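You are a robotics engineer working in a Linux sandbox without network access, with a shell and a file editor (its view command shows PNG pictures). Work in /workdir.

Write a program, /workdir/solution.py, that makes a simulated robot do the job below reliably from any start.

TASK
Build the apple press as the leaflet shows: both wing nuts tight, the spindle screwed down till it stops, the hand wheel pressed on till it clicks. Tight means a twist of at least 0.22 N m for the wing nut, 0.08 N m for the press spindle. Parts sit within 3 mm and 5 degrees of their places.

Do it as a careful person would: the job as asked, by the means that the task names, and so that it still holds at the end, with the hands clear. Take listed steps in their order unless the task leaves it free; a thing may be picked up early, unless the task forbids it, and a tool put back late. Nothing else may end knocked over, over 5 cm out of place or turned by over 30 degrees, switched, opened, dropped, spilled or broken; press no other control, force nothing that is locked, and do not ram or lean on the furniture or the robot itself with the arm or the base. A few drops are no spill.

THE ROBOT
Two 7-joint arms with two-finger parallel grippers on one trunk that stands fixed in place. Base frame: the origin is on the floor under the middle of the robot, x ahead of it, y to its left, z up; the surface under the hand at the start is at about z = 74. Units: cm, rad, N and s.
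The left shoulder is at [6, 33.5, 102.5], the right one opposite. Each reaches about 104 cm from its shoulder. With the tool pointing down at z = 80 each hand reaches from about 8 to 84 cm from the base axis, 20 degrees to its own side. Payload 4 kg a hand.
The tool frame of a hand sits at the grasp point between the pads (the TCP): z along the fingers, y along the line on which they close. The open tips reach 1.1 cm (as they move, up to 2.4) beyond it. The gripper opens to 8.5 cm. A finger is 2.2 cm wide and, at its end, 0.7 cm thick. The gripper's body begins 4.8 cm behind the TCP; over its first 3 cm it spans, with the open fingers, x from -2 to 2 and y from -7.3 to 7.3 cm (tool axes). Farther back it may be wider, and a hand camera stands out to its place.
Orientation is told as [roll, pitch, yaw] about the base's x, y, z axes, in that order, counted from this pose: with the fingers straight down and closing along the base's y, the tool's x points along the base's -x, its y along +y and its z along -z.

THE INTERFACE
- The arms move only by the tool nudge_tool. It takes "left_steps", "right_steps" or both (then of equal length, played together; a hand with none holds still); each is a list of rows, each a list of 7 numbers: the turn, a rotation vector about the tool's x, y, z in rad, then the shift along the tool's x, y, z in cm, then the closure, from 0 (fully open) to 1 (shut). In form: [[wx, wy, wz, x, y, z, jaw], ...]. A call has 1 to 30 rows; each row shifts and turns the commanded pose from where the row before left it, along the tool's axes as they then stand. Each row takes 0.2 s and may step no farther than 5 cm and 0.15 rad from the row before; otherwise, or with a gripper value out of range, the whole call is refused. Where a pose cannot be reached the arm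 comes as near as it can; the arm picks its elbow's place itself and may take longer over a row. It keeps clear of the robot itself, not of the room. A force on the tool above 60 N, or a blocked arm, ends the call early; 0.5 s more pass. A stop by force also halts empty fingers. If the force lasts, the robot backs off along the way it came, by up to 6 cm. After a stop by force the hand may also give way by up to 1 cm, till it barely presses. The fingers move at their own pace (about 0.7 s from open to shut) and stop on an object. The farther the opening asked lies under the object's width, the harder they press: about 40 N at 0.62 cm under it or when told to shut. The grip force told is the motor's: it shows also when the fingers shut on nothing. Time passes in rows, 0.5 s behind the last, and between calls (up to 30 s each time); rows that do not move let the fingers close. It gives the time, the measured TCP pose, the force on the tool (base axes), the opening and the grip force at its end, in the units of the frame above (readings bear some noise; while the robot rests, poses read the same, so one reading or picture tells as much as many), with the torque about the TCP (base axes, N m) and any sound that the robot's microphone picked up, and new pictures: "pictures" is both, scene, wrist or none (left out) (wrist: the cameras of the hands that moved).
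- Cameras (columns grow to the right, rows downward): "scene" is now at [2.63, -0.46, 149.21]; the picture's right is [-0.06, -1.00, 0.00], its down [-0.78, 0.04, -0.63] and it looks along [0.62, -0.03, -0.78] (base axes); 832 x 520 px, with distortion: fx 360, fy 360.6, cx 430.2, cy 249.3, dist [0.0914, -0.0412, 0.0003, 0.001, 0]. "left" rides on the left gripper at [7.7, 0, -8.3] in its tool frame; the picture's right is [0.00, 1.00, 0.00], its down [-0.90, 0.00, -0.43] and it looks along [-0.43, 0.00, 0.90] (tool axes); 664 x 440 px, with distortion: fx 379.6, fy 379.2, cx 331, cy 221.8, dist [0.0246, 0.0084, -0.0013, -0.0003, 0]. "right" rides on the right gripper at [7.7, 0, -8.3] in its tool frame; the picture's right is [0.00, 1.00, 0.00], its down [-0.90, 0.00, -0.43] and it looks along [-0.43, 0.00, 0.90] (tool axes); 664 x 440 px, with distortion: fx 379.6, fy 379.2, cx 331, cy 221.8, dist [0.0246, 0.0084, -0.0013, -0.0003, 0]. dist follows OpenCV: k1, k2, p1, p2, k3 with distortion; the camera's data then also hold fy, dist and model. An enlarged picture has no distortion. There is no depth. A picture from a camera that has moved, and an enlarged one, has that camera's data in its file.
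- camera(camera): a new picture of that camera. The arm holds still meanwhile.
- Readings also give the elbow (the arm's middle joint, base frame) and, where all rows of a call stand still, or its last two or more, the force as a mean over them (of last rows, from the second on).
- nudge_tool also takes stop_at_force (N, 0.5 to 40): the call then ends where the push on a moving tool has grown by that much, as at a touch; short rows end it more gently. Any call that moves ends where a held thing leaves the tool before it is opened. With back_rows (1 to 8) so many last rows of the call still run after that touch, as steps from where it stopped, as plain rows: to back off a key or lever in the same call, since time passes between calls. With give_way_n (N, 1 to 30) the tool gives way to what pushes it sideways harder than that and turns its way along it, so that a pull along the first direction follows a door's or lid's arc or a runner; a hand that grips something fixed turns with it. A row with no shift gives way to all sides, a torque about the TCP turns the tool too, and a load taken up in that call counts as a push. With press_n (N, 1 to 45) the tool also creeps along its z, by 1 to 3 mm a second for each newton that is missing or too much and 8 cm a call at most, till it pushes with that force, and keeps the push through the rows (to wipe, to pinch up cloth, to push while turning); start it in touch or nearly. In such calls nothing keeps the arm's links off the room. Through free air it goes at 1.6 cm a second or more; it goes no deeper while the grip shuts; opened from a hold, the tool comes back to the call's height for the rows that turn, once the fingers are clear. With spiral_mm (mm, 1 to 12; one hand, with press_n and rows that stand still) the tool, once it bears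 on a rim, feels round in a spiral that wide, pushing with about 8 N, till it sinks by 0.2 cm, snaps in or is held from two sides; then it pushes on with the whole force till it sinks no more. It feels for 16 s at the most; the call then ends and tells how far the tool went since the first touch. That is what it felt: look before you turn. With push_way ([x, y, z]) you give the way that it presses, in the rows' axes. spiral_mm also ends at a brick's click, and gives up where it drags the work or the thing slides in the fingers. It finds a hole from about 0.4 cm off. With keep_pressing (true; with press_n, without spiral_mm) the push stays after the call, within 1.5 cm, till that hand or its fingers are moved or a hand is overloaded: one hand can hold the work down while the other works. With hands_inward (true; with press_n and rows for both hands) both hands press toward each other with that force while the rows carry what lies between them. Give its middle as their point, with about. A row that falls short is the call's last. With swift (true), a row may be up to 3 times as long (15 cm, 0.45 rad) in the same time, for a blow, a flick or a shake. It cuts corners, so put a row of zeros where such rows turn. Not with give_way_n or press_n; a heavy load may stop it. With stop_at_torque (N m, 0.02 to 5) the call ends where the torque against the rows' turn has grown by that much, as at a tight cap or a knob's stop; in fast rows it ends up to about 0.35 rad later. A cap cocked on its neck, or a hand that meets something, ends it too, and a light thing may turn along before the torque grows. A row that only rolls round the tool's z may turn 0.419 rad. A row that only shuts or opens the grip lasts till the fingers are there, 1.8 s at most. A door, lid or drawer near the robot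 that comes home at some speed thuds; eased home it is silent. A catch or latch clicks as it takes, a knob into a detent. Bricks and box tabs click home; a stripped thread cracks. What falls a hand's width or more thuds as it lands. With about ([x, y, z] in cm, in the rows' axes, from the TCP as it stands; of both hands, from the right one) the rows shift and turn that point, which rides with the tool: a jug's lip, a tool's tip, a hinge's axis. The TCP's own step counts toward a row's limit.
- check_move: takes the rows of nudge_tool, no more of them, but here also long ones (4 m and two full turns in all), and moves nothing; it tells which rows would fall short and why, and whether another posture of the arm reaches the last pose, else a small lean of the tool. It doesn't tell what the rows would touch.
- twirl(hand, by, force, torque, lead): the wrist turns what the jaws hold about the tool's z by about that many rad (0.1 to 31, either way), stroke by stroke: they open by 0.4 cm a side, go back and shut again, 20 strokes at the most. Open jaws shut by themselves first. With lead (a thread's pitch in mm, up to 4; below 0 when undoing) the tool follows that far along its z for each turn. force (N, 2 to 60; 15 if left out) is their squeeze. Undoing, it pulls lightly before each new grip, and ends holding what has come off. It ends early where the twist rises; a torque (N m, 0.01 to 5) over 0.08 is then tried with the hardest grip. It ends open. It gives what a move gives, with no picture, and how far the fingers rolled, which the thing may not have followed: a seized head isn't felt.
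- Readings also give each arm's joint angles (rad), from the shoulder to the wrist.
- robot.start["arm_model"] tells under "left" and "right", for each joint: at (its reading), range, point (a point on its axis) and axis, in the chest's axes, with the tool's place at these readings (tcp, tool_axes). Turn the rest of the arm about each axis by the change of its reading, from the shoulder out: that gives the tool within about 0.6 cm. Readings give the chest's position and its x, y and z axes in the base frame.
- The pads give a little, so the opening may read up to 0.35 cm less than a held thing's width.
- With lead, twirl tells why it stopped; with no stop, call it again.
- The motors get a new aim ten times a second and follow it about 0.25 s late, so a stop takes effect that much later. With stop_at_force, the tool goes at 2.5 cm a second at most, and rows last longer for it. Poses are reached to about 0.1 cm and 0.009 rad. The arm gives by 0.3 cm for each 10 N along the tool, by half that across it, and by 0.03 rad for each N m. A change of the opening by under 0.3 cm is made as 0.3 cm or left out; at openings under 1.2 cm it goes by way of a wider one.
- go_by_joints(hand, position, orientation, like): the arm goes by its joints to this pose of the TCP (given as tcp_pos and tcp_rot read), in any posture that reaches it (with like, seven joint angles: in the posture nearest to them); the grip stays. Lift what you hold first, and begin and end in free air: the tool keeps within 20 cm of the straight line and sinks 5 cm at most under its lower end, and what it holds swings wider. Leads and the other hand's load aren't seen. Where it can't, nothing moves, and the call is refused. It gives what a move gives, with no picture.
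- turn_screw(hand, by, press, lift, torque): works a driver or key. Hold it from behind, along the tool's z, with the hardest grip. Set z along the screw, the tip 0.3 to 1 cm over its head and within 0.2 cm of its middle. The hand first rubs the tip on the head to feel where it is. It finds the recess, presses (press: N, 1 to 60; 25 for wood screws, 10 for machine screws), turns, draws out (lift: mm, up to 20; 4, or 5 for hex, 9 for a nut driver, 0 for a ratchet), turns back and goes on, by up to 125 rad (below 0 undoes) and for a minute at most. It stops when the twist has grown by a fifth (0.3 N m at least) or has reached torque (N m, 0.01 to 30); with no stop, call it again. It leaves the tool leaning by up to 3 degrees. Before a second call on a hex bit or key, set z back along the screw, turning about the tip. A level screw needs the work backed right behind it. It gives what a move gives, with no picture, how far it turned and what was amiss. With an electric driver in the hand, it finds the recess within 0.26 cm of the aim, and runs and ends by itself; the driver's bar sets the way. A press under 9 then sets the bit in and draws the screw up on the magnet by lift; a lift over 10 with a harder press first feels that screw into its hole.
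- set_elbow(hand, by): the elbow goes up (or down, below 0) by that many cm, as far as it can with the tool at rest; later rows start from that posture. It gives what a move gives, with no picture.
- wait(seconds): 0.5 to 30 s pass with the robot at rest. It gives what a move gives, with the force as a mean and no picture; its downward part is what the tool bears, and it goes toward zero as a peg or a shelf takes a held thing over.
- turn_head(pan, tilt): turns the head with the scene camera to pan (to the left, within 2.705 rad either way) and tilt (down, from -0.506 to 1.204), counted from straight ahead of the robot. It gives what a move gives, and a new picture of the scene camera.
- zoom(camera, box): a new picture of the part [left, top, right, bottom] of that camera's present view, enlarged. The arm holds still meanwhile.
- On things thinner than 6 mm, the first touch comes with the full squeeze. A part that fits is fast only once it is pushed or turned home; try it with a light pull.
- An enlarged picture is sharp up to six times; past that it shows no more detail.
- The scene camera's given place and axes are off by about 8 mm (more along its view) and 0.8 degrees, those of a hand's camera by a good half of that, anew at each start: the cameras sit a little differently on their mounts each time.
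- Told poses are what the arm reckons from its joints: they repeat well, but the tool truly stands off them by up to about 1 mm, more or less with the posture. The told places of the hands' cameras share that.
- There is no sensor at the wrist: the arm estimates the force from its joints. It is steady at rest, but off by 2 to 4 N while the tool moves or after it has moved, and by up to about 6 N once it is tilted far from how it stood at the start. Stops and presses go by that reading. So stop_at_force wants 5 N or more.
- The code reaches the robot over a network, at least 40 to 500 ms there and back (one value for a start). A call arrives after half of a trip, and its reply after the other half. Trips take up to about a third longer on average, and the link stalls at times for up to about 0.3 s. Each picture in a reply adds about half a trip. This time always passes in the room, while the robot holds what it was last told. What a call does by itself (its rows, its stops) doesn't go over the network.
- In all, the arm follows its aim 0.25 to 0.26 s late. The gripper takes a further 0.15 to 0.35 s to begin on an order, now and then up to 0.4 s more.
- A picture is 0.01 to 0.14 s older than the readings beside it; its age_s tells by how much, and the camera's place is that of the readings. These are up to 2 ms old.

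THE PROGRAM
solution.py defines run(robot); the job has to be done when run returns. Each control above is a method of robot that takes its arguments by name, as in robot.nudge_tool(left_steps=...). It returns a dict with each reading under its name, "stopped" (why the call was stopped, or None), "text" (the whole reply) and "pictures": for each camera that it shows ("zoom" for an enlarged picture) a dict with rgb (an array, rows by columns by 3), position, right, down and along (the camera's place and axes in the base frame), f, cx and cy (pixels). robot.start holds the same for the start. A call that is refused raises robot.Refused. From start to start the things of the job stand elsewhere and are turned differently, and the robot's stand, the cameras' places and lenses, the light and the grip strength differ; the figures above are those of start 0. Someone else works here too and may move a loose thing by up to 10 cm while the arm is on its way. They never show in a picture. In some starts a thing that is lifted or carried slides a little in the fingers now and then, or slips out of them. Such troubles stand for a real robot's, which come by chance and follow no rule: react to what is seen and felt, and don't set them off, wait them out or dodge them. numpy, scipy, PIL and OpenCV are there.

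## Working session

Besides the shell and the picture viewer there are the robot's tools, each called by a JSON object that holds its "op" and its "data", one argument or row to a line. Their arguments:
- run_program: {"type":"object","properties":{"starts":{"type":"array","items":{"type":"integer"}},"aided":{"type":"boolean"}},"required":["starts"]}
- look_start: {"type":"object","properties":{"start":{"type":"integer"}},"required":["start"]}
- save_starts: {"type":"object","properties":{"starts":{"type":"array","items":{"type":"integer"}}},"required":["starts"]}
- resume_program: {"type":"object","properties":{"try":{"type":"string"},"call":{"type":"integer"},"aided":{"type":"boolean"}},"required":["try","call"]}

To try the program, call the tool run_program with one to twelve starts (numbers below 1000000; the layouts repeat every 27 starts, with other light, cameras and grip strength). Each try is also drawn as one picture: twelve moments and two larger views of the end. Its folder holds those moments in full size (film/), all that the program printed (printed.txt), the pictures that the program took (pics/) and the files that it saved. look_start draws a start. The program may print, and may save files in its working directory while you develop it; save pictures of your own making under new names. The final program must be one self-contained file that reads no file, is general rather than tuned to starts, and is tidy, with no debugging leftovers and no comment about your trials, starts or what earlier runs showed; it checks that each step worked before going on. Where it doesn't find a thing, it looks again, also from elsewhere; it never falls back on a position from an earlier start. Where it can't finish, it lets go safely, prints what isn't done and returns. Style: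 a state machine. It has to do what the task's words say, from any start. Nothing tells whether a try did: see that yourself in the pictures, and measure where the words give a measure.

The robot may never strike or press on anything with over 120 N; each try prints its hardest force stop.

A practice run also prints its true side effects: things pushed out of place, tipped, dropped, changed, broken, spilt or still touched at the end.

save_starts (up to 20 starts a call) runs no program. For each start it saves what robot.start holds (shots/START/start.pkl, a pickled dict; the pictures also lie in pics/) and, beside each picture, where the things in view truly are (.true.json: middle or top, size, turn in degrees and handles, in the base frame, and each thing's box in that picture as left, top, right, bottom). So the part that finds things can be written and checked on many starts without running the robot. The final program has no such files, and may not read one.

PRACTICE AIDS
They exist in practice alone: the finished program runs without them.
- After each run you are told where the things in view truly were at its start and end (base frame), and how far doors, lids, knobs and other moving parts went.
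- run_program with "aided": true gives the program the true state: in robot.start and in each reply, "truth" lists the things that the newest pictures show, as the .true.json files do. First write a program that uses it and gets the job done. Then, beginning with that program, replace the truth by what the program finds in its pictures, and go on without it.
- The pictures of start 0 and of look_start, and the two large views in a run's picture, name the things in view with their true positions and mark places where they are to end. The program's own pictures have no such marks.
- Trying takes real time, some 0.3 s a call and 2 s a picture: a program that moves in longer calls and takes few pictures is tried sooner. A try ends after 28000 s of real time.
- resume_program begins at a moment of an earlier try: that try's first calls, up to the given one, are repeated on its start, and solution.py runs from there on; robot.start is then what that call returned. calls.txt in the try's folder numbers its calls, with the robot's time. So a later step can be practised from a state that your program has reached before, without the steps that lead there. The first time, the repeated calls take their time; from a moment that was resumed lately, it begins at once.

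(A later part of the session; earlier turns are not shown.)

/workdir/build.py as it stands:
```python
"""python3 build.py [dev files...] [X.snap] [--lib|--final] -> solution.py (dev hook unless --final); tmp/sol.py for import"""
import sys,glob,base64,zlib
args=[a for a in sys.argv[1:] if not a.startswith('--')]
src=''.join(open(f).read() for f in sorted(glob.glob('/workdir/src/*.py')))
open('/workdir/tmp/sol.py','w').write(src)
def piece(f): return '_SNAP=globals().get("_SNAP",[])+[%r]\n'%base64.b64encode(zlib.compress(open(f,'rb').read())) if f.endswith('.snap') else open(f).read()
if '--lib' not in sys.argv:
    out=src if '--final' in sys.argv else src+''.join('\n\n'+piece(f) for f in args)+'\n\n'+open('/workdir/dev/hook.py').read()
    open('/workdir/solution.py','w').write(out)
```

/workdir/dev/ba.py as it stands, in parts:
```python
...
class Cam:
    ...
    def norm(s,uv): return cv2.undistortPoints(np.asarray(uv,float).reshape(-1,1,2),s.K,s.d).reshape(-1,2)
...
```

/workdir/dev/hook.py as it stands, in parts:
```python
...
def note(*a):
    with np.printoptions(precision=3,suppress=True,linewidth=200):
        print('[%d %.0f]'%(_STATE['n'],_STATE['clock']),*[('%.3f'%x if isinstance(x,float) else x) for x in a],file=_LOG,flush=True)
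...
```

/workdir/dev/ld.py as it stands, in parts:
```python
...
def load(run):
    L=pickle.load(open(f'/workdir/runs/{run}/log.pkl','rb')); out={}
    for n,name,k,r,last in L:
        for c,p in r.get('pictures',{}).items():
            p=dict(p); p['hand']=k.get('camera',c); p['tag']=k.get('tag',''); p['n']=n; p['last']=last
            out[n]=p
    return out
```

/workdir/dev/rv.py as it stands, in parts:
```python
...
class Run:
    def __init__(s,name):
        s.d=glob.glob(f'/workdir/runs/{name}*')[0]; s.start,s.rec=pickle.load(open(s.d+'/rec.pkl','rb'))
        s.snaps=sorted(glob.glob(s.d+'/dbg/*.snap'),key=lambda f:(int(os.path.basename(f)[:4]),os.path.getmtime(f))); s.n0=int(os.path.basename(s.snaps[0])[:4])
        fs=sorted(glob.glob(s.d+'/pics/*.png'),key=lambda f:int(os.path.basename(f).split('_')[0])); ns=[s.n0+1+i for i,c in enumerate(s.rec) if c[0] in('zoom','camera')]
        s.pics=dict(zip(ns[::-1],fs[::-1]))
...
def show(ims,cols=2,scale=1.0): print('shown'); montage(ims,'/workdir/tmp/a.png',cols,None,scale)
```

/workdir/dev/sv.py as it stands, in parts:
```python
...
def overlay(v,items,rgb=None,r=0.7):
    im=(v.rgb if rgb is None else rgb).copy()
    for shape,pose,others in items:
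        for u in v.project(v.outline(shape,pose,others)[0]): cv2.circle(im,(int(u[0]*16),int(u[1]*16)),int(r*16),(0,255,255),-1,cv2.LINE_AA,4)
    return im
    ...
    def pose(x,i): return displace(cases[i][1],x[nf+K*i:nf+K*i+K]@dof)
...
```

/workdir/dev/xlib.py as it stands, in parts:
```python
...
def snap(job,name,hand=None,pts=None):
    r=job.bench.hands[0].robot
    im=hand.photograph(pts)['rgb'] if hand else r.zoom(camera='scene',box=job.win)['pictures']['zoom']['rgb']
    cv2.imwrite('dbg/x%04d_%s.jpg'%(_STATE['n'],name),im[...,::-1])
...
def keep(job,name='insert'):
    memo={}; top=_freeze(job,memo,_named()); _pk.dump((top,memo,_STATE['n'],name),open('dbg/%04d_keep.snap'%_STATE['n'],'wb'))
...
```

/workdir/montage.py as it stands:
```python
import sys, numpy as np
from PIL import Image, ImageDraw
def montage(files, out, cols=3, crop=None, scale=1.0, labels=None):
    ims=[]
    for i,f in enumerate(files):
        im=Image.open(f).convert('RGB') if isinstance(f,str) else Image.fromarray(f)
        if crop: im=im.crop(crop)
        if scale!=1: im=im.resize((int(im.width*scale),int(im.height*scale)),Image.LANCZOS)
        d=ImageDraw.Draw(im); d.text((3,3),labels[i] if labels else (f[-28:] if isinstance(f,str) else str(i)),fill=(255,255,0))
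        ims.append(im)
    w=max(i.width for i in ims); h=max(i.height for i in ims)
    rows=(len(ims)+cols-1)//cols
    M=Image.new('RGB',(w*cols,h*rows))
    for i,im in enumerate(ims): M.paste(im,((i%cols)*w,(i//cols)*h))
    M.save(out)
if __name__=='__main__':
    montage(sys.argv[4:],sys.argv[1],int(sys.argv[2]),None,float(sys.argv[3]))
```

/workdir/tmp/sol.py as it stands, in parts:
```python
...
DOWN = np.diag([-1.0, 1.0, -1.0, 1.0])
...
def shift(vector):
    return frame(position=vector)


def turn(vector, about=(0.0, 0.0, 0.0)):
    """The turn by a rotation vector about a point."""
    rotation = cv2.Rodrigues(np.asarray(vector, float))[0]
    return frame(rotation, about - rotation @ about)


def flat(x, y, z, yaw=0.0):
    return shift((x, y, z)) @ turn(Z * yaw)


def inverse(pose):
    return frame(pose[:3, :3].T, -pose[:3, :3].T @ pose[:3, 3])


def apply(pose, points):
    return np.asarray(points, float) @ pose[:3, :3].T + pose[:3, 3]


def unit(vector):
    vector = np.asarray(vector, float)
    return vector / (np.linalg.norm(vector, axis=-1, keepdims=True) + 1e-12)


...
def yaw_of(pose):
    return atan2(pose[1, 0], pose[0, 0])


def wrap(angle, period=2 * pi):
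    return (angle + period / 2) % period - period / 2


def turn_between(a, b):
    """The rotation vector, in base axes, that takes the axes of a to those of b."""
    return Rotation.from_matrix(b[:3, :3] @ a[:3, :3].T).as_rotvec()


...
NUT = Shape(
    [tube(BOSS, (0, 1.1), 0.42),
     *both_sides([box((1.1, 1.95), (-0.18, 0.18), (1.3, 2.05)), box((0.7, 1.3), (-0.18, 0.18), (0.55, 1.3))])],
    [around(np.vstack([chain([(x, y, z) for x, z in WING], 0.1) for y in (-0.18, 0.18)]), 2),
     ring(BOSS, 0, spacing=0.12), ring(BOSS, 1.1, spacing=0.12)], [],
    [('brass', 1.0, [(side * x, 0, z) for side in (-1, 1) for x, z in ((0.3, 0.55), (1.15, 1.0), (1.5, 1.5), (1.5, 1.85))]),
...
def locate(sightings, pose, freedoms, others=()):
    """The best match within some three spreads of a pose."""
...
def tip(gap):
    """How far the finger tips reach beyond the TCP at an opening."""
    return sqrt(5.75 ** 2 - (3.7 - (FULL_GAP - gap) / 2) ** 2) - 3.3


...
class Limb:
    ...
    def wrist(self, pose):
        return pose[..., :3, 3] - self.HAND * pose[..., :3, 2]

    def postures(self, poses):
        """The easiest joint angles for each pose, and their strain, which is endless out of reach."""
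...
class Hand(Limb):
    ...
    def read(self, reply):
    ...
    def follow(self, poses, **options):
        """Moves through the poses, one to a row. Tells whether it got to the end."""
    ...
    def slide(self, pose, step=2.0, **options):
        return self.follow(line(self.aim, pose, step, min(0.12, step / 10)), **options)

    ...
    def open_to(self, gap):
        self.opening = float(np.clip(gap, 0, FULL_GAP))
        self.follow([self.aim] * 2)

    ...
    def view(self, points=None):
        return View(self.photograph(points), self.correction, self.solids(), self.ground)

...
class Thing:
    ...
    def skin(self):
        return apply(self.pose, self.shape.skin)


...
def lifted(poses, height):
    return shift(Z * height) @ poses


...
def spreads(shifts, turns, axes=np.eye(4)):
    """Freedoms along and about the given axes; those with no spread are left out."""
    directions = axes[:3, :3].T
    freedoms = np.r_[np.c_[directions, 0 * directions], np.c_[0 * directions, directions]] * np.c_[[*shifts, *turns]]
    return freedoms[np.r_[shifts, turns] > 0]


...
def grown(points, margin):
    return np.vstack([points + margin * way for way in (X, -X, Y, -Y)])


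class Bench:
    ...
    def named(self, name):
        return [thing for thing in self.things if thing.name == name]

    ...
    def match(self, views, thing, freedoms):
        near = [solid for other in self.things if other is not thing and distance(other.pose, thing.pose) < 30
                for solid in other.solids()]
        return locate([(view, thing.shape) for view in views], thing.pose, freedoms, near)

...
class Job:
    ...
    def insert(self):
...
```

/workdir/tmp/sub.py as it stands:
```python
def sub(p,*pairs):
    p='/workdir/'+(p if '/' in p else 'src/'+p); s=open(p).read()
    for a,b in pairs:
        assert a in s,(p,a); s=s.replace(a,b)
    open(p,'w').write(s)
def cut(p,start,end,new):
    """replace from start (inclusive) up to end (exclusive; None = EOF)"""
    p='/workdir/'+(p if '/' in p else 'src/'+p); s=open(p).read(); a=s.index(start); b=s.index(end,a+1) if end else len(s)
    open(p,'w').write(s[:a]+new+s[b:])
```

```bash
cd /workdir; grep -v match runs/017_start5/log.txt | cut -c1-220
```

```text
[448 0] resume, off 0.134
[448 0] stroke 0.114 right 1.571 30
[451 901] 0 boss    turned -89.908 gap 1.470 F [-4.8 -2.   0.2] T 0.110 [0.03 0.01 0.15]
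[456 912] 1 tips    turned -90.194 gap 4.000 F [-5.1 -2.1 -1.1] T 0.080 [-0.02 -0.03  0.15]
[461 923] 2 boss    turned -89.793 gap 1.470 F [-3.2 -0.6 -1.3] T 0.240 [0.1  0.09 0.16]
[466 934] 3 tips    turned -90.481 gap 4.000 F [-4.4 -2.4 -1.9] T 0.200 [-0.04 -0.07  0.05]
[470 940]    nut at [ -0.37  -10.37   20.766] -94.451
[473 946] 4 boss    turned -90.309 gap 1.470 F [-3.5 -4.8 -0.7] T 0.090 [0.26 0.21 0.24]
[478 958] 5 tips    turned -90.481 gap 4.000 F [-3.7 -3.2 -2.1] T 0.060 [0.04 0.16 0.11]
[483 968] 6 boss    turned -90.423 gap 1.470 F [-2.9 -4.1 -0.5] T 0.040 [0.19 0.3  0.1 ]
[488 980] 7 tips    turned -90.194 gap 4.000 F [-2.6  0.3 -0.7] T 0.210 [0.05 0.07 0.05]
[492 985]    nut at [ -0.336 -10.375  20.589] -92.322
[495 992] 8 boss    turned -90.080 gap 1.470 F [-5.8 -2.6 -1.1] T 0.180 [ 0.1  -0.09  0.25]
[500 1003]   <nudge_tool> stopped in row 8 (right hand): the torque grew by the amount asked; the commanded pose is now the measured one F [-1.5  0.7 -1.3] T [ 0.22  0.01 -0.08]
[500 1003] 9 tips    turned -52.598 gap 4.000 F [-1.5  0.7 -1.3] T 0.040 [ 0.22  0.01 -0.08]
[501 1004]    rest -52.196 T [-0.13 -0.17 -0.03] F [-1.1  0.9 -1.9] gap 4.000 37.500
[503 1007]    rest -53.915 T [0.06 0.25 0.2 ] F [ 1.5 -0.7 -1.4] gap 4.000 36.800
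[505 1009]    rest -56.207 T [0.22 0.03 0.26] F [ 1.9 -0.7 -2. ] gap 4.000 37.400
[507 1011]    rest -58.614 T [ 0.39 -0.06  0.31] F [ 1.5 -1.9 -1.5] gap 4.000 36.600
[509 1014]    rest -60.734 T [ 0.08 -0.12  0.2 ] F [ 2.7 -0.6 -2.2] gap 4.000 35.500
[512 1016]    rest -63.312 T [ 0.3  -0.27  0.49] F [ 1.8 -1.3 -2. ] gap 4.000 35.600
[514 1019]    rest -65.604 T [ 0.14 -0.19  0.41] F [ 2.8 -0.5 -2.4] gap 3.970 35.300
[516 1021]    rest -68.010 T [ 0.22 -0.05  0.23] F [-0.2 -4.3 -1.5] gap 3.920 34.300
[518 1023]    rest -70.302 T [ 0.13  0.02 -0.05] F [ 0.8 -3.7 -0.8] gap 3.870 31.800
[520 1026]    rest -72.594 T [-0.3  -0.28  0.01] F [ 2.1 -2.2 -1.9] gap 3.840 30.300
[523 1029]   <nudge_tool> stopped in row 1 (right hand): the held thing left the tool; the commanded pose is now the measured one F [ 1.5 -2.1 -0.3] T [-0.11 -0.07  0.01]
[523 1029]    rest -75.459 T [-0.11 -0.07  0.01] F [ 1.5 -2.1 -0.3] gap 2.960 2.200
[525 1032]    rest -77.349 T [-0.13 -0.02  0.07] F [ 1.  -2.5  0.4] gap 2.910 0.400
[527 1034]    rest -79.813 T [-0.09 -0.14  0.08] F [-0.4 -2.5 -0.7] gap 2.910 1.400
[529 1036]    rest -82.105 T [-0.02 -0.09  0.14] F [ 0.5 -2.8 -1.9] gap 2.910 1.000
[531 1039]    rest -84.397 T [ 0.05 -0.03  0.17] F [-0.5 -1.2 -1.1] gap 2.880 0.100
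[534 1042]    rest -86.746 T [-0.02 -0.18  0.06] F [-1.2 -0.3 -1.4] gap 2.880 0.000
[536 1045] open T [ 0.05 -0.09  0.11]
[537 1045]    nut at [ -0.415 -10.416  20.539] 87.845
[537 1045] cpu 1.454
```

```bash
cd /workdir && cat >> dev/xlib.py <<'E'
def fork_pose(h,point,gap,most=69.0):
    out=unit((point-h.shoulder)*[1,1,0]); bearing=atan2(out[1],out[0])
    for lean in np.radians(np.arange(0,20,1.0)):
        T=shift(point)@turn(np.cross(out,Z)*lean)@turn(Z*(bearing+pi))@DOWN@shift(-Z*tip(gap))
        if np.linalg.norm(h.wrist(T)-h.shoulder)<most: break
    note('fork lean',np.degrees(lean),h.postures(T)); return T
def rolled(T,a): return T@turn(Z*a)
def rolls(T,a,b,step): 
    n=ceil(abs(b-a)/step); return [rolled(T,a+(b-a)*k/n) for k in range(1,n+1)]
def roll_for(T,th):
    return wrap(yaw_of(T)-yaw_of(th.pose),pi)
E
cat > tmp/x5.py <<'E'
def _resume(job):
    b=job.bench; h=job.plan.hand; th=job.plan.thing; B=b.named('base')[0].pose
    def refit(V,sp,a=0.05):
        m=b.match(V,th,spreads((sp,sp,sp),(0.0,0.0,a))); th.pose=m.pose; note('   nut at',apply(inverse(B),th.pose[:3,3]),np.degrees(yaw_of(th.pose)))
    h.slide(lifted(h.aim,3)); th.pose=th.pose@turn(Z*0.45); refit([h.view(grown(th.skin(),1.0))],0.05,0.2)
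    F=fork_pose(h,apply(th.pose,Z*0.9),1.9); r=roll_for(F,th); note('roll',r)
    h.opening=5.2; h.slide(lifted(rolled(F,r),2.5)); refit([h.view(grown(th.skin(),1.0))],0.05)
    F=fork_pose(h,apply(th.pose,Z*0.9),1.9); r=roll_for(F,th); h.slide(rolled(F,r),0.5); h.open_to(1.9); snap(job,'fork',h,grown(th.skin(),1.0))
    keep(job)
    h.follow(rolls(F,r,r+0.42,0.05)); r+=0.42
    for i in range(22):
        h.follow([h.aim]*3); T1=h.torque[2]; s1=h.squeeze; h.follow([h.aim]*3)
        note('roll %.2f'%(0.42+0.03*i),'meas %.3f'%turn_between(h.aim,h.pose)[2],'T',T1,h.torque,'F',h.force,'gap',h.gap,s1,h.squeeze)
        if i%4==1: snap(job,'t%d'%i,h,grown(th.skin(),1.0))
        h.follow(rolls(F,r,r+0.03,0.03)); r+=0.03
    h.follow([h.aim]*3); note('T',h.torque); h.open_to(5.2); note('open T',h.torque); refit([h.view(grown(th.skin(),1.0))],0.05,0.2)
E
python3 build.py runs/017_start5/dbg/0537_keep.snap dev/xlib.py tmp/x5.py
```

```text
(no output)
```

{"op": "resume_program", "data": {
  "try": "017_start5",
  "call": 537
}}

```text
start 5: the program ran to its end; ended at 1153 s after 83 calls; force stops 0; side effects: none; picture: runs/018_start5/film.png
truly, at the start (base frame, cm): steel juice cup middle [62.5, -43.8, 75.8], turned 31.0 degrees; juice pan middle [74.2, -13.2, 75.3], turned 91.0 degrees; basket stave middle [55.1, 46.1, 79.1], turned -115.0 degrees; basket stave middle [53.4, 42.5, 79.1], turned -115.0 degrees; basket stave middle [51.7, 38.8, 79.1], turned -115.0 degrees; basket stave middle [49.9, 35.2, 79.1], turned -115.0 degrees; basket stave middle [48.2, 31.6, 79.1], turned -115.0 degrees; basket stave middle [59.6, 43.9, 79.1], turned -115.0 degrees; basket stave middle [57.9, 40.3, 79.1], turned -115.0 degrees; basket stave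 middle [56.2, 36.7, 79.1], turned -115.0 degrees; basket stave middle [54.5, 33.1, 79.1], turned -115.0 degrees; basket stave middle [52.8, 29.5, 79.1], turned -115.0 degrees; basket hoop middle [73.0, 37.0, 74.9], turned 168.0 degrees; pressing plate middle [71.2, 56.4, 78.3], turned -128.0 degrees; cross beam middle [48.5, -16.6, 75.0], turned -86.0 degrees; wing nut middle [65.7, -37.2, 74.7], turned -2.0 degrees
truly, at the end (base frame, cm): steel juice cup middle [55.6, 10.2, 77.0], turned 104.0 degrees; juice pan middle [65.9, 10.0, 80.9], turned -91.0 degrees; basket stave middle [65.5, 5.1, 84.5], turned 160.0 degrees; basket stave middle [65.8, 14.9, 84.5], turned -163.0 degrees; basket stave middle [63.0, 7.0, 84.5], turned 125.0 degrees; basket stave middle [63.1, 13.0, 84.5], turned -127.0 degrees; basket stave middle [62.1, 10.1, 84.5], turned 89.0 degrees; basket stave middle [72.4, 9.9, 84.5], turned 89.0 degrees; basket stave middle [68.9, 14.9, 84.5], turned 161.0 degrees; basket stave middle [71.4, 6.8, 84.5], turned -127.0 degrees; basket stave middle [71.5, 13.0, 84.5], turned 125.0 degrees; basket hoop middle [67.4, 10.0, 88.5], turned 138.0 degrees; pressing plate middle [67.4, 10.0, 85.9], turned -160.0 degrees; cross beam middle [67.4, 9.9, 93.4], turned -91.0 degrees; wing nut middle [65.7, -37.2, 74.7], turned -2.0 degrees; wing nut middle [67.1, -0.3, 95.5], turned 105.0 degrees
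```

```bash
cd /workdir; cat runs/018_start5/log.txt | cut -c1-220;  rm -f tmp/a.png; python3 montage.py tmp/a.png 4 0.5 runs/017_start5/dbg/0537.jpg runs/018_start5/dbg/*.jpg
```

```text
[537 0] resume, off 0.121
[539 1046]    match nut sup 0.49 n 107 d [0.002 0.036 0.017] deg [ 0.   0.  20.3]
[539 1046]    nut at [ -0.413 -10.379  20.556] 133.908
[539 1046] fork lean 10.000 (array([[ 0.492,  0.869, -0.   ,  0.744,  0.   ,  1.355,  0.   ]]), array([0.25]))
[539 1046] roll 1.296
[541 1049]    match nut sup 0.53 n 104 d [ 0.004 -0.075 -0.012] deg [0.  0.  0.4]
[541 1049]    nut at [ -0.409 -10.455  20.544] 134.349
[541 1049] fork lean 10.000 (array([[ 0.491,  0.868, -0.   ,  0.746,  0.   ,  1.353, -0.   ]]), array([0.244]))
[547 1059] roll 0.42 meas 0.002 T 0.190 [-0.09  0.09  0.2 ] F [-0.2 -0.1 -2. ] gap 1.890 0.100 0.100
[550 1063] roll 0.45 meas -0.001 T 0.130 [-0.18  0.11  0.15] F [-0.4  0.5  0.2] gap 1.890 0.000 0.000
[554 1067] roll 0.48 meas 0.002 T 0.140 [-0.2   0.08  0.11] F [ 0.1  1.6 -1.5] gap 1.890 0.000 0.600
[557 1071] roll 0.51 meas -0.002 T 0.120 [-0.01 -0.13  0.14] F [ 1.2  1.1 -1.8] gap 1.920 1.600 0.900
[560 1075] roll 0.54 meas -0.001 T 0.160 [-0.01 -0.21  0.15] F [ 1.6  2.7 -0.5] gap 1.920 1.900 1.700
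[563 1079] roll 0.57 meas 0.001 T 0.160 [ 0.02 -0.15  0.16] F [1.2 2.3 0.2] gap 2.000 3.600 3.500
[567 1085] roll 0.60 meas -0.001 T 0.110 [-0.15  0.03  0.1 ] F [-0.2  0.1  0.2] gap 2.030 0.000 0.100
[570 1089] roll 0.63 meas -0.001 T 0.080 [-0.07 -0.03  0.09] F [-0.7  0.1 -0.5] gap 2.030 0.100 0.100
[573 1093] roll 0.66 meas 0.000 T 0.110 [-0.11 -0.14  0.12] F [-1.2  0.4 -1. ] gap 2.030 0.100 0.000
[576 1097] roll 0.69 meas -0.000 T 0.190 [-0.04  0.03  0.21] F [0.2 2.3 0.5] gap 2.080 0.500 0.700
[580 1102] roll 0.72 meas 0.001 T 0.270 [-0.11 -0.02  0.26] F [2.9 1.8 0.8] gap 1.920 3.500 3.100
[583 1105] roll 0.75 meas 0.002 T 0.340 [-0.07 -0.03  0.34] F [ 4.3  2.5 -0.1] gap 2.000 5.400 5.500
[586 1110] roll 0.78 meas -0.002 T 0.150 [-0.21  0.    0.15] F [2.2 2.1 1.4] gap 2.000 1.700 1.900
[589 1114] roll 0.81 meas -0.003 T 0.190 [-0.07  0.04  0.18] F [3.  0.6 0.8] gap 2.000 1.500 2.700
[593 1118] roll 0.84 meas 0.001 T 0.210 [0.06 0.22 0.24] F [ 4.7 -0.9  0.6] gap 2.000 2.300 2.300
[596 1121] roll 0.87 meas -0.002 T 0.080 [-0.03  0.24  0.1 ] F [4.9 0.4 0.9] gap 2.000 1.600 1.900
[599 1125] roll 0.90 meas -0.001 T 0.140 [-0.05 -0.06  0.13] F [3.6 0.9 0.9] gap 2.000 2.600 2.300
[602 1129] roll 0.93 meas -0.002 T 0.100 [ 0.   -0.09  0.1 ] F [ 3.   0.4 -0.5] gap 1.920 1.800 2.000
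[606 1133] roll 0.96 meas 0.000 T 0.200 [0.   0.01 0.2 ] F [ 5.5  1.9 -2.2] gap 1.920 2.800 2.900
[609 1137] roll 0.99 meas 0.004 T 0.240 [0.15 0.07 0.24] F [ 5.9  2.  -0.9] gap 2.030 5.300 5.400
[611 1140]   <nudge_tool> stopped in row 3 (right hand): the held thing left the tool; the commanded pose is now the measured one F [ 0.1  2.2 -0.8] T [-0.26 -0.14  0.05]
[612 1142] roll 1.02 meas 0.000 T 0.050 [-0.3  -0.15  0.06] F [ 0.1  1.6 -0.2] gap 1.920 0.800 1.100
[615 1145] roll 1.05 meas 0.001 T 0.180 [-0.07 -0.13  0.16] F [ 1.9  1.2 -2. ] gap 2.000 2.800 2.700
[618 1150] T [0.11 0.2  0.29]
[619 1152] open T [-0.03  0.1   0.01]
[620 1152]    match nut sup 0.27 n 145 d [-0.056 -0.057 -0.064] deg [0.  0.  3.6]
[620 1152]    nut at [ -0.465 -10.512  20.48 ] 137.983
[620 1152] cpu 1.357
```

View /workdir/tmp/a.png

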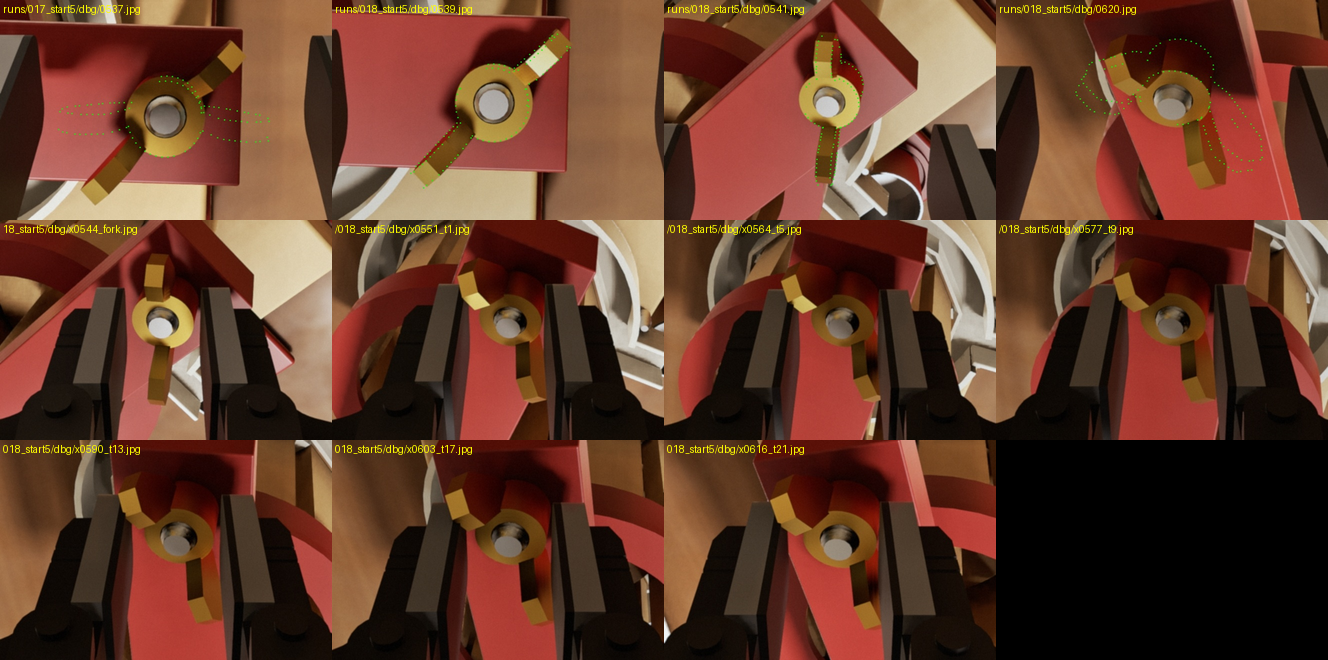

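```bash
cd /workdir
cat > tmp/x6.py <<'E'
def _resume(job):
    b=job.bench; h=job.plan.hand; th=job.plan.thing; B=b.named('base')[0].pose
    h.read(h.robot.start) if 'right_tcp_pos' in h.robot.start else h.read(h.robot.wait(seconds=0.5)); h.aim=h.pose; h.opening=5.2
    def refit(V,sp,a=0.05):
        m=b.match(V,th,spreads((sp,sp,sp),(0.0,0.0,a))); th.pose=m.pose; note('   nut at',apply(inverse(B),th.pose[:3,3]),np.degrees(yaw_of(th.pose)))
    h.slide(lifted(h.aim,2.5)); th.pose=flat(67.15,-0.3,94.45,radians(105)); V=[h.view(grown(th.skin(),1.0))]
    h.follow(rolls(h.aim,0,-pi,0.3)); V+=[h.view(grown(th.skin(),1.0))]; refit(V,0.1)
    F=fork_pose(h,apply(th.pose,Z*0.9),1.9); r=roll_for(F,th); note('r',r); h.slide(rolled(F,r),0.5); h.open_to(1.9)
    keep(job)
    h.follow(rolls(F,r,r+0.45,0.05)); r+=0.45
    for i in range(26):
        h.follow([h.aim]*2)
        note('roll %.2f'%(0.45+0.06*i),'meas %.3f'%turn_between(h.aim,h.pose)[2],'T',h.torque,'F',h.force,'gap',h.gap,h.squeeze)
        if i%4==1: snap(job,'t%d'%i,h,grown(th.skin(),1.0))
        h.follow(rolls(F,r,r+0.06,0.03)); r+=0.06
    h.follow([h.aim]*3); note('T',h.torque); h.open_to(5.2); note('open T',h.torque); snap(job,'end',h,grown(th.skin(),1.0))
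E
python3 build.py runs/018_start5/dbg/0544_keep.snap dev/xlib.py tmp/x6.py
```

```text
(no output)
```

{"op": "resume_program", "data": {
  "try": "018_start5",
  "call": 619
}}

```text
start 5: the program ran to its end; ended at 1238 s after 69 calls; force stops 0; side effects: ap nut is still touched; picture: runs/019_start5/film.png
truly, at the start (base frame, cm): steel juice cup middle [62.5, -43.8, 75.8], turned 31.0 degrees; juice pan middle [74.2, -13.2, 75.3], turned 91.0 degrees; basket stave middle [55.1, 46.1, 79.1], turned -115.0 degrees; basket stave middle [53.4, 42.5, 79.1], turned -115.0 degrees; basket stave middle [51.7, 38.8, 79.1], turned -115.0 degrees; basket stave middle [49.9, 35.2, 79.1], turned -115.0 degrees; basket stave middle [48.2, 31.6, 79.1], turned -115.0 degrees; basket stave middle [59.6, 43.9, 79.1], turned -115.0 degrees; basket stave middle [57.9, 40.3, 79.1], turned -115.0 degrees; basket stave middle [56.2, 36.7, 79.1], turned -115.0 degrees; basket stave middle [54.5, 33.1, 79.1], turned -115.0 degrees; basket stave middle [52.8, 29.5, 79.1], turned -115.0 degrees; basket hoop middle [73.0, 37.0, 74.9], turned 168.0 degrees; pressing plate middle [71.2, 56.4, 78.3], turned -128.0 degrees; cross beam middle [48.5, -16.6, 75.0], turned -86.0 degrees; wing nut middle [65.7, -37.2, 74.7], turned -2.0 degrees
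truly, at the end (base frame, cm): steel juice cup middle [56.3, 9.9, 77.0], turned 106.0 degrees; juice pan middle [66.5, 10.0, 80.9], turned -90.0 degrees; basket stave middle [66.3, 5.0, 84.5], turned 162.0 degrees; basket stave middle [66.3, 14.9, 84.5], turned -162.0 degrees; basket stave middle [63.7, 7.0, 84.5], turned 126.0 degrees; basket stave middle [63.7, 13.0, 84.5], turned -126.0 degrees; basket stave middle [62.7, 10.0, 84.5], turned 90.0 degrees; basket stave middle [69.5, 5.1, 84.5], turned -162.0 degrees; basket stave middle [73.1, 10.1, 84.5], turned 90.0 degrees; basket stave middle [69.4, 14.9, 84.5], turned 162.0 degrees; basket stave middle [72.1, 7.0, 84.5], turned -126.0 degrees; basket stave middle [72.0, 13.1, 84.5], turned 126.0 degrees; basket hoop middle [68.0, 10.0, 88.5], turned 140.0 degrees; pressing plate middle [68.1, 10.0, 85.9], turned -158.0 degrees; cross beam middle [68.0, 10.0, 93.4], turned -90.0 degrees; wing nut middle [65.7, -37.2, 74.7], turned -2.0 degrees
```

```bash
cd /workdir; cat runs/019_start5/log.txt | cut -c1-220;  rm -f tmp/a.png; python3 montage.py tmp/a.png 4 0.5 runs/019_start5/dbg/*.jpg
```

```text
[544 0] resume, off 0.269
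[548 1157]    match nut sup 0.23 n 211 d [-0.229 -0.173  0.132] deg [ 0.   0.  -6.8]
[548 1157]    nut at [ -0.64  -10.596  20.582] 98.163
[548 1157] fork lean 9.000 (array([[ 0.49 ,  0.879, -0.   ,  0.72 , -0.   ,  1.386, -0.   ]]), array([0.31]))
[548 1157] r -1.223
[552 1166] roll 0.45 meas -0.003 T [0.25 0.01 0.2 ] F [ 6.9  2.9 -0.8] gap 2.000 2.300
[554 1169] roll 0.51 meas 0.006 T [ 0.13 -0.03  0.76] F [10.5  6.  -1. ] gap 2.110 17.800
[557 1172] roll 0.57 meas 0.007 T [-0.11 -0.02  0.83] F [8.2 5.9 0.1] gap 2.160 20.900
[559 1175] roll 0.63 meas 0.002 T [-0.1   0.04  0.89] F [ 9.2  5.8 -0.6] gap 2.240 21.400
[561 1178] roll 0.69 meas 0.002 T [-0.08  0.14  1.08] F [10.2  6.1  1. ] gap 2.270 22.900
[563 1180] roll 0.75 meas -0.002 T [-0.17  0.16  0.99] F [9.5 7.3 2.2] gap 2.320 21.300
[566 1184] roll 0.81 meas -0.001 T [0.15 0.07 1.02] F [8.5 5.4 1.1] gap 2.370 20.800
[568 1187] roll 0.87 meas -0.002 T [0.2  0.32 0.94] F [6.8 4.3 3.9] gap 2.480 21.200
[570 1189] roll 0.93 meas 0.001 T [0.04 0.34 1.09] F [7.4 4.7 2.8] gap 2.530 24.000
[572 1191] roll 0.99 meas -0.002 T [-0.04  0.38  1.18] F [6.8 3.8 4.3] gap 2.640 26.600
[575 1194] roll 1.05 meas 0.000 T [-0.27  0.44  1.18] F [4.3 2.4 5. ] gap 2.640 27.800
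[577 1197] roll 1.11 meas -0.007 T [-0.17  0.23  1.05] F [3.1 0.4 4.6] gap 2.690 26.000
[579 1199] roll 1.17 meas -0.002 T [-0.13  0.28  1.09] F [ 0.4 -1.4  5.2] gap 2.720 27.900
[581 1202] roll 1.23 meas -0.010 T [-0.11  0.25  0.73] F [-7.9 -7.1  5.3] gap 2.590 23.900
[584 1204] roll 1.29 meas -0.003 T [-0.23  0.49  0.76] F [-11.1 -11.3   6. ] gap 2.690 25.500
[586 1207] roll 1.35 meas -0.004 T [-0.14  0.54  0.72] F [-14.5 -19.3   5.1] gap 2.750 29.100
[588 1209] roll 1.41 meas -0.000 T [-0.53  0.09  0.72] F [ -7.5 -18.3   0.9] gap 2.750 29.700
[590 1211] roll 1.47 meas -0.013 T [-0.3   0.18  0.42] F [ -4.1 -22.3   1.2] gap 2.320 16.800
[593 1215] roll 1.53 meas -0.013 T [-0.28  0.27  0.04] F [ -2.7 -22.8   1. ] gap 2.160 19.400
[595 1217] roll 1.59 meas -0.003 T [-0.41  0.1   0.13] F [ -0.6 -22.7   3.4] gap 2.210 20.000
[597 1219] roll 1.65 meas -0.002 T [-0.35  0.2   0.2 ] F [  0.4 -24.3   2.9] gap 2.240 22.000
[599 1222] roll 1.71 meas -0.007 T [-0.37  0.14  0.09] F [  0.5 -23.6   2.5] gap 2.270 21.300
[602 1224] roll 1.77 meas -0.004 T [-0.36  0.08  0.05] F [ -0.9 -26.    6.1] gap 2.270 22.200
[604 1227] roll 1.83 meas -0.003 T [-0.32 -0.02  0.07] F [ -2.9 -25.6   5.2] gap 2.270 21.800
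[606 1229] roll 1.89 meas -0.001 T [-0.38  0.04 -0.04] F [ -2.4 -25.2   6.1] gap 2.270 21.700
[608 1232] roll 1.95 meas -0.004 T [-0.36  0.18 -0.15] F [ -1.7 -25.8   4.9] gap 2.270 21.400
[611 1235] T [-0.5  -0.09 -0.12]
[612 1237] open T [-0.05  0.27  0.03]
[613 1237] cpu 1.160
```

View /workdir/tmp/a.png

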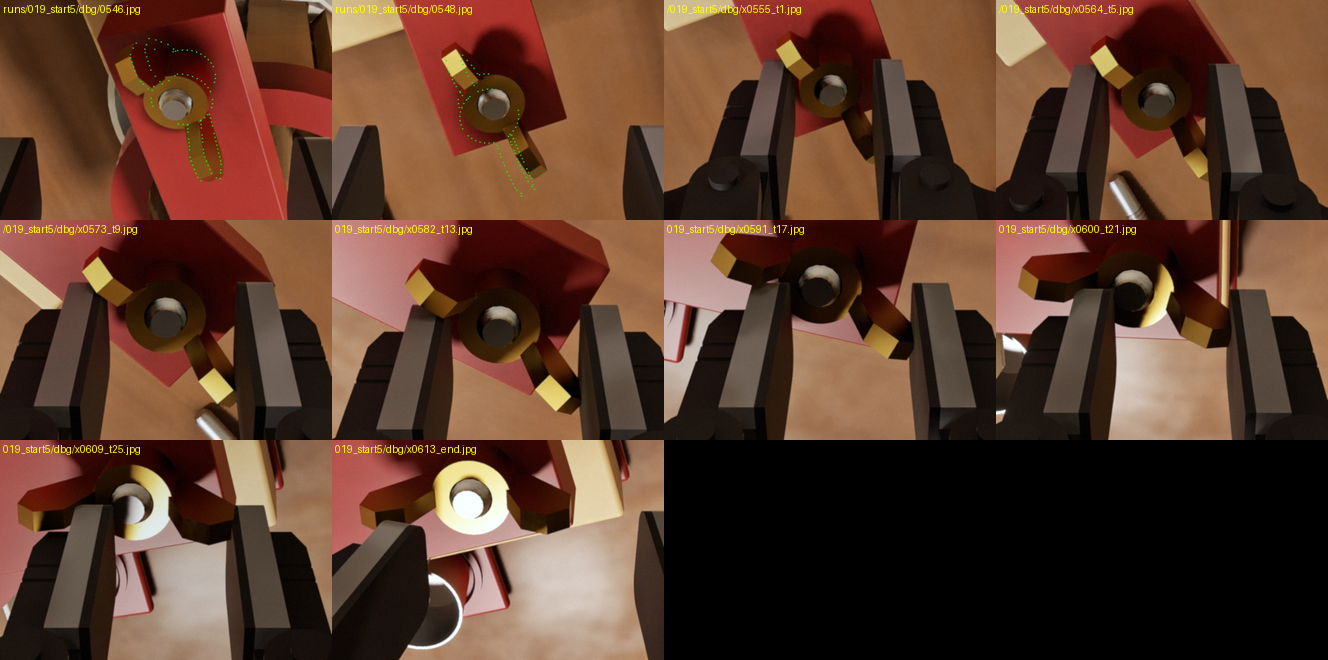

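```bash
cd /workdir; cat > tmp/t.py <<'E'
import sys; sys.path.insert(0,'/workdir/dev')
from rv import *
ims=[]
for run,ns,z,yaw in (('019_start5',(546,548),94.4,105),('018_start5',(539,541),94.41,134),('018_start5',(620,),94.4,105),('016_start5',(347,349),95.24,88.6)):
  R=Run(run)
  for n in ns:
    v=R.view(n); h=v.hand; T=flat(67.15,-0.3,z,radians(yaw))
    m=locate([(v,NUT)],T,spreads((0.2,0.2,0),(0,0,0.05)))
    m2=locate([(v,NUT)],m.pose,spreads((0.1,0.1,0.15),(0,0,0.02)))
    print(n,'%.2f'%m.support,m.pose[:3,3],'%.1f'%np.degrees(yaw_of(m.pose)),'| %.2f'%m2.support,m2.pose[:3,3],'cam',v.eye-T[:3,3],'j7',h.joints[6])
    ims.append(overlay(v,[(NUT,m.pose,[])],r=1.2))
show(ims,4,0.5)
E
rm -f tmp/a.png; python3 tmp/t.py
```

```text
Traceback (most recent call last):
  File "/workdir/tmp/t.py", line 7, in <module>
    v=R.view(n); h=v.hand; T=flat(67.15,-0.3,z,radians(yaw))
  File "/workdir/dev/rv.py", line 21, in view
    name,k,r=s.call(n); p=dict(list(r['pictures'].values())[0]); h=s.hand(n)
                                                                   ~~~~~~^^^
  File "/workdir/dev/rv.py", line 19, in hand
    j=s.job(max(n,36)); h=j.bench.hands[side=='right']; h.load=None; h.read(r); return h
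  File "/workdir/dev/rv.py", line 14, in job
    f=[f for f in s.snaps if int(os.path.basename(f)[:4])<=n and name in os.path.basename(f)][-1]; top,memo,_,_=pickle.load(open(f,'rb')); return _thaw(top,memo,{},None)
      ~~~~~~~~~~~~~~~~~~~~~~~~~~~~~~~~~~~~~~~~~~~~~~~~~~~~~~~~~~~~~~~~~~~~~~~~~~~~~~~~~~~~~~~^^^^
IndexError: list index out of range
```

View /workdir/tmp/a.png

```text
The path /workdir/tmp/a.png does not exist. Please provide a valid path.
```

```bash
cd /workdir/tmp && cat > ed.py <<'E'
from sub import *
sub('dev/rv.py',("s.n0=int(os.path.basename(s.snaps[0])[:4])","s.n0=int(open(s.d+'/log.txt').readline()[1:].split()[0]) if 'resume' in open(s.d+'/log.txt').readline() else 0"),
("f=[f for f in s.snaps if int(os.path.basename(f)[:4])<=n and name in os.path.basename(f)][-1]","f=(s.snaps[:1]+[f for f in s.snaps if int(os.path.basename(f)[:4])<=n and name in os.path.basename(f)])[-1]"))
E
python3 ed.py; cd ..; rm -f tmp/a.png; python3 tmp/t.py
```

```text
546 0.33 [66.99  -0.467 94.4  ] 98.3 | 0.32 [66.977 -0.472 94.422] cam [-4.248 -8.374 13.709] j7 -2.168
548 0.21 [66.697 -0.625 94.4  ] 102.5 | 0.19 [66.704 -0.638 94.399] cam [ 0.718  6.378 15.635] j7 0.55
539 0.45 [67.127 -0.245 94.41 ] 133.8 | 0.48 [67.152 -0.255 94.577] cam [ 2.095 -0.356 17.985] j7 -0.524
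541 0.42 [67.333 -0.498 94.41 ] 135.3 | 0.41 [67.345 -0.517 94.453] cam [ 3.6   -6.622 15.05 ] j7 -1.147
620 0.57 [67.136 -0.347 94.4  ] 105.5 | 0.58 [67.112 -0.403 94.472] cam [-3.724 -8.54  11.279] j7 -2.121
347 0.36 [66.749 -0.251 95.24 ] 88.6 | 0.36 [66.75  -0.238 95.249] cam [ 0.132  2.025 17.346] j7 1.361
349 0.53 [67.196 -0.319 95.24 ] 88.5 | 0.57 [67.214 -0.318 95.45 ] cam [ 1.877  0.007 17.386] j7 -0.398
shown
```

View /workdir/tmp/a.png

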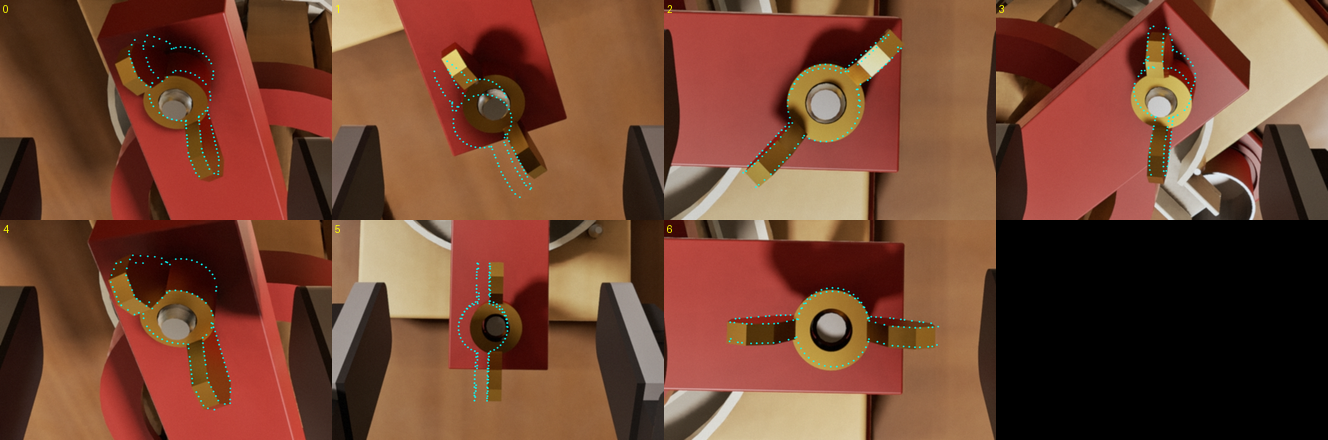

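```bash
cd /workdir && python3 - <<'E'
import json,glob
seen={}
for f in glob.glob('shots/*/pics/*.true.json'):
    for t in json.load(open(f))['things']: seen.setdefault(t['name'],set()).add((tuple(t['size']),t['tilt'],tuple(t['foot_top_z'])))
for k,v in seen.items(): print(k,list(v)[:4])
E
cat > tmp/t.py <<'E'
import sys; sys.path.insert(0,'/workdir/dev')
from rv import *
R=Run('015_start5'); R2=Run('018_start5'); R3=Run('016_start5')
show([R.view(318).rgb,R.view(341).rgb,R2.view(620).rgb,R3.view(385).rgb],2,1.1)
E
rm -f tmp/a.png; python3 tmp/t.py
```

```text
steel juice cup [((4.8, 4.8, 3.6), 0, (74.0, 77.6))]
juice pan [((16.0, 18.8, 2.6), 0, (74.0, 76.6))]
basket stave [((2.6, 0.9, 9.0), 0, (74.6, 83.6))]
basket hoop [((12.4, 12.4, 1.8), 0, (74.0, 75.8))]
pressing plate [((8.9, 8.9, 8.7), 0, (74.0, 82.7))]
cross beam [((23.6, 3.4, 2.0), 0, (74.0, 76.0))]
wing nut [((4.0, 1.5, 2.2), 90, (74.0, 75.5))]
shown
```

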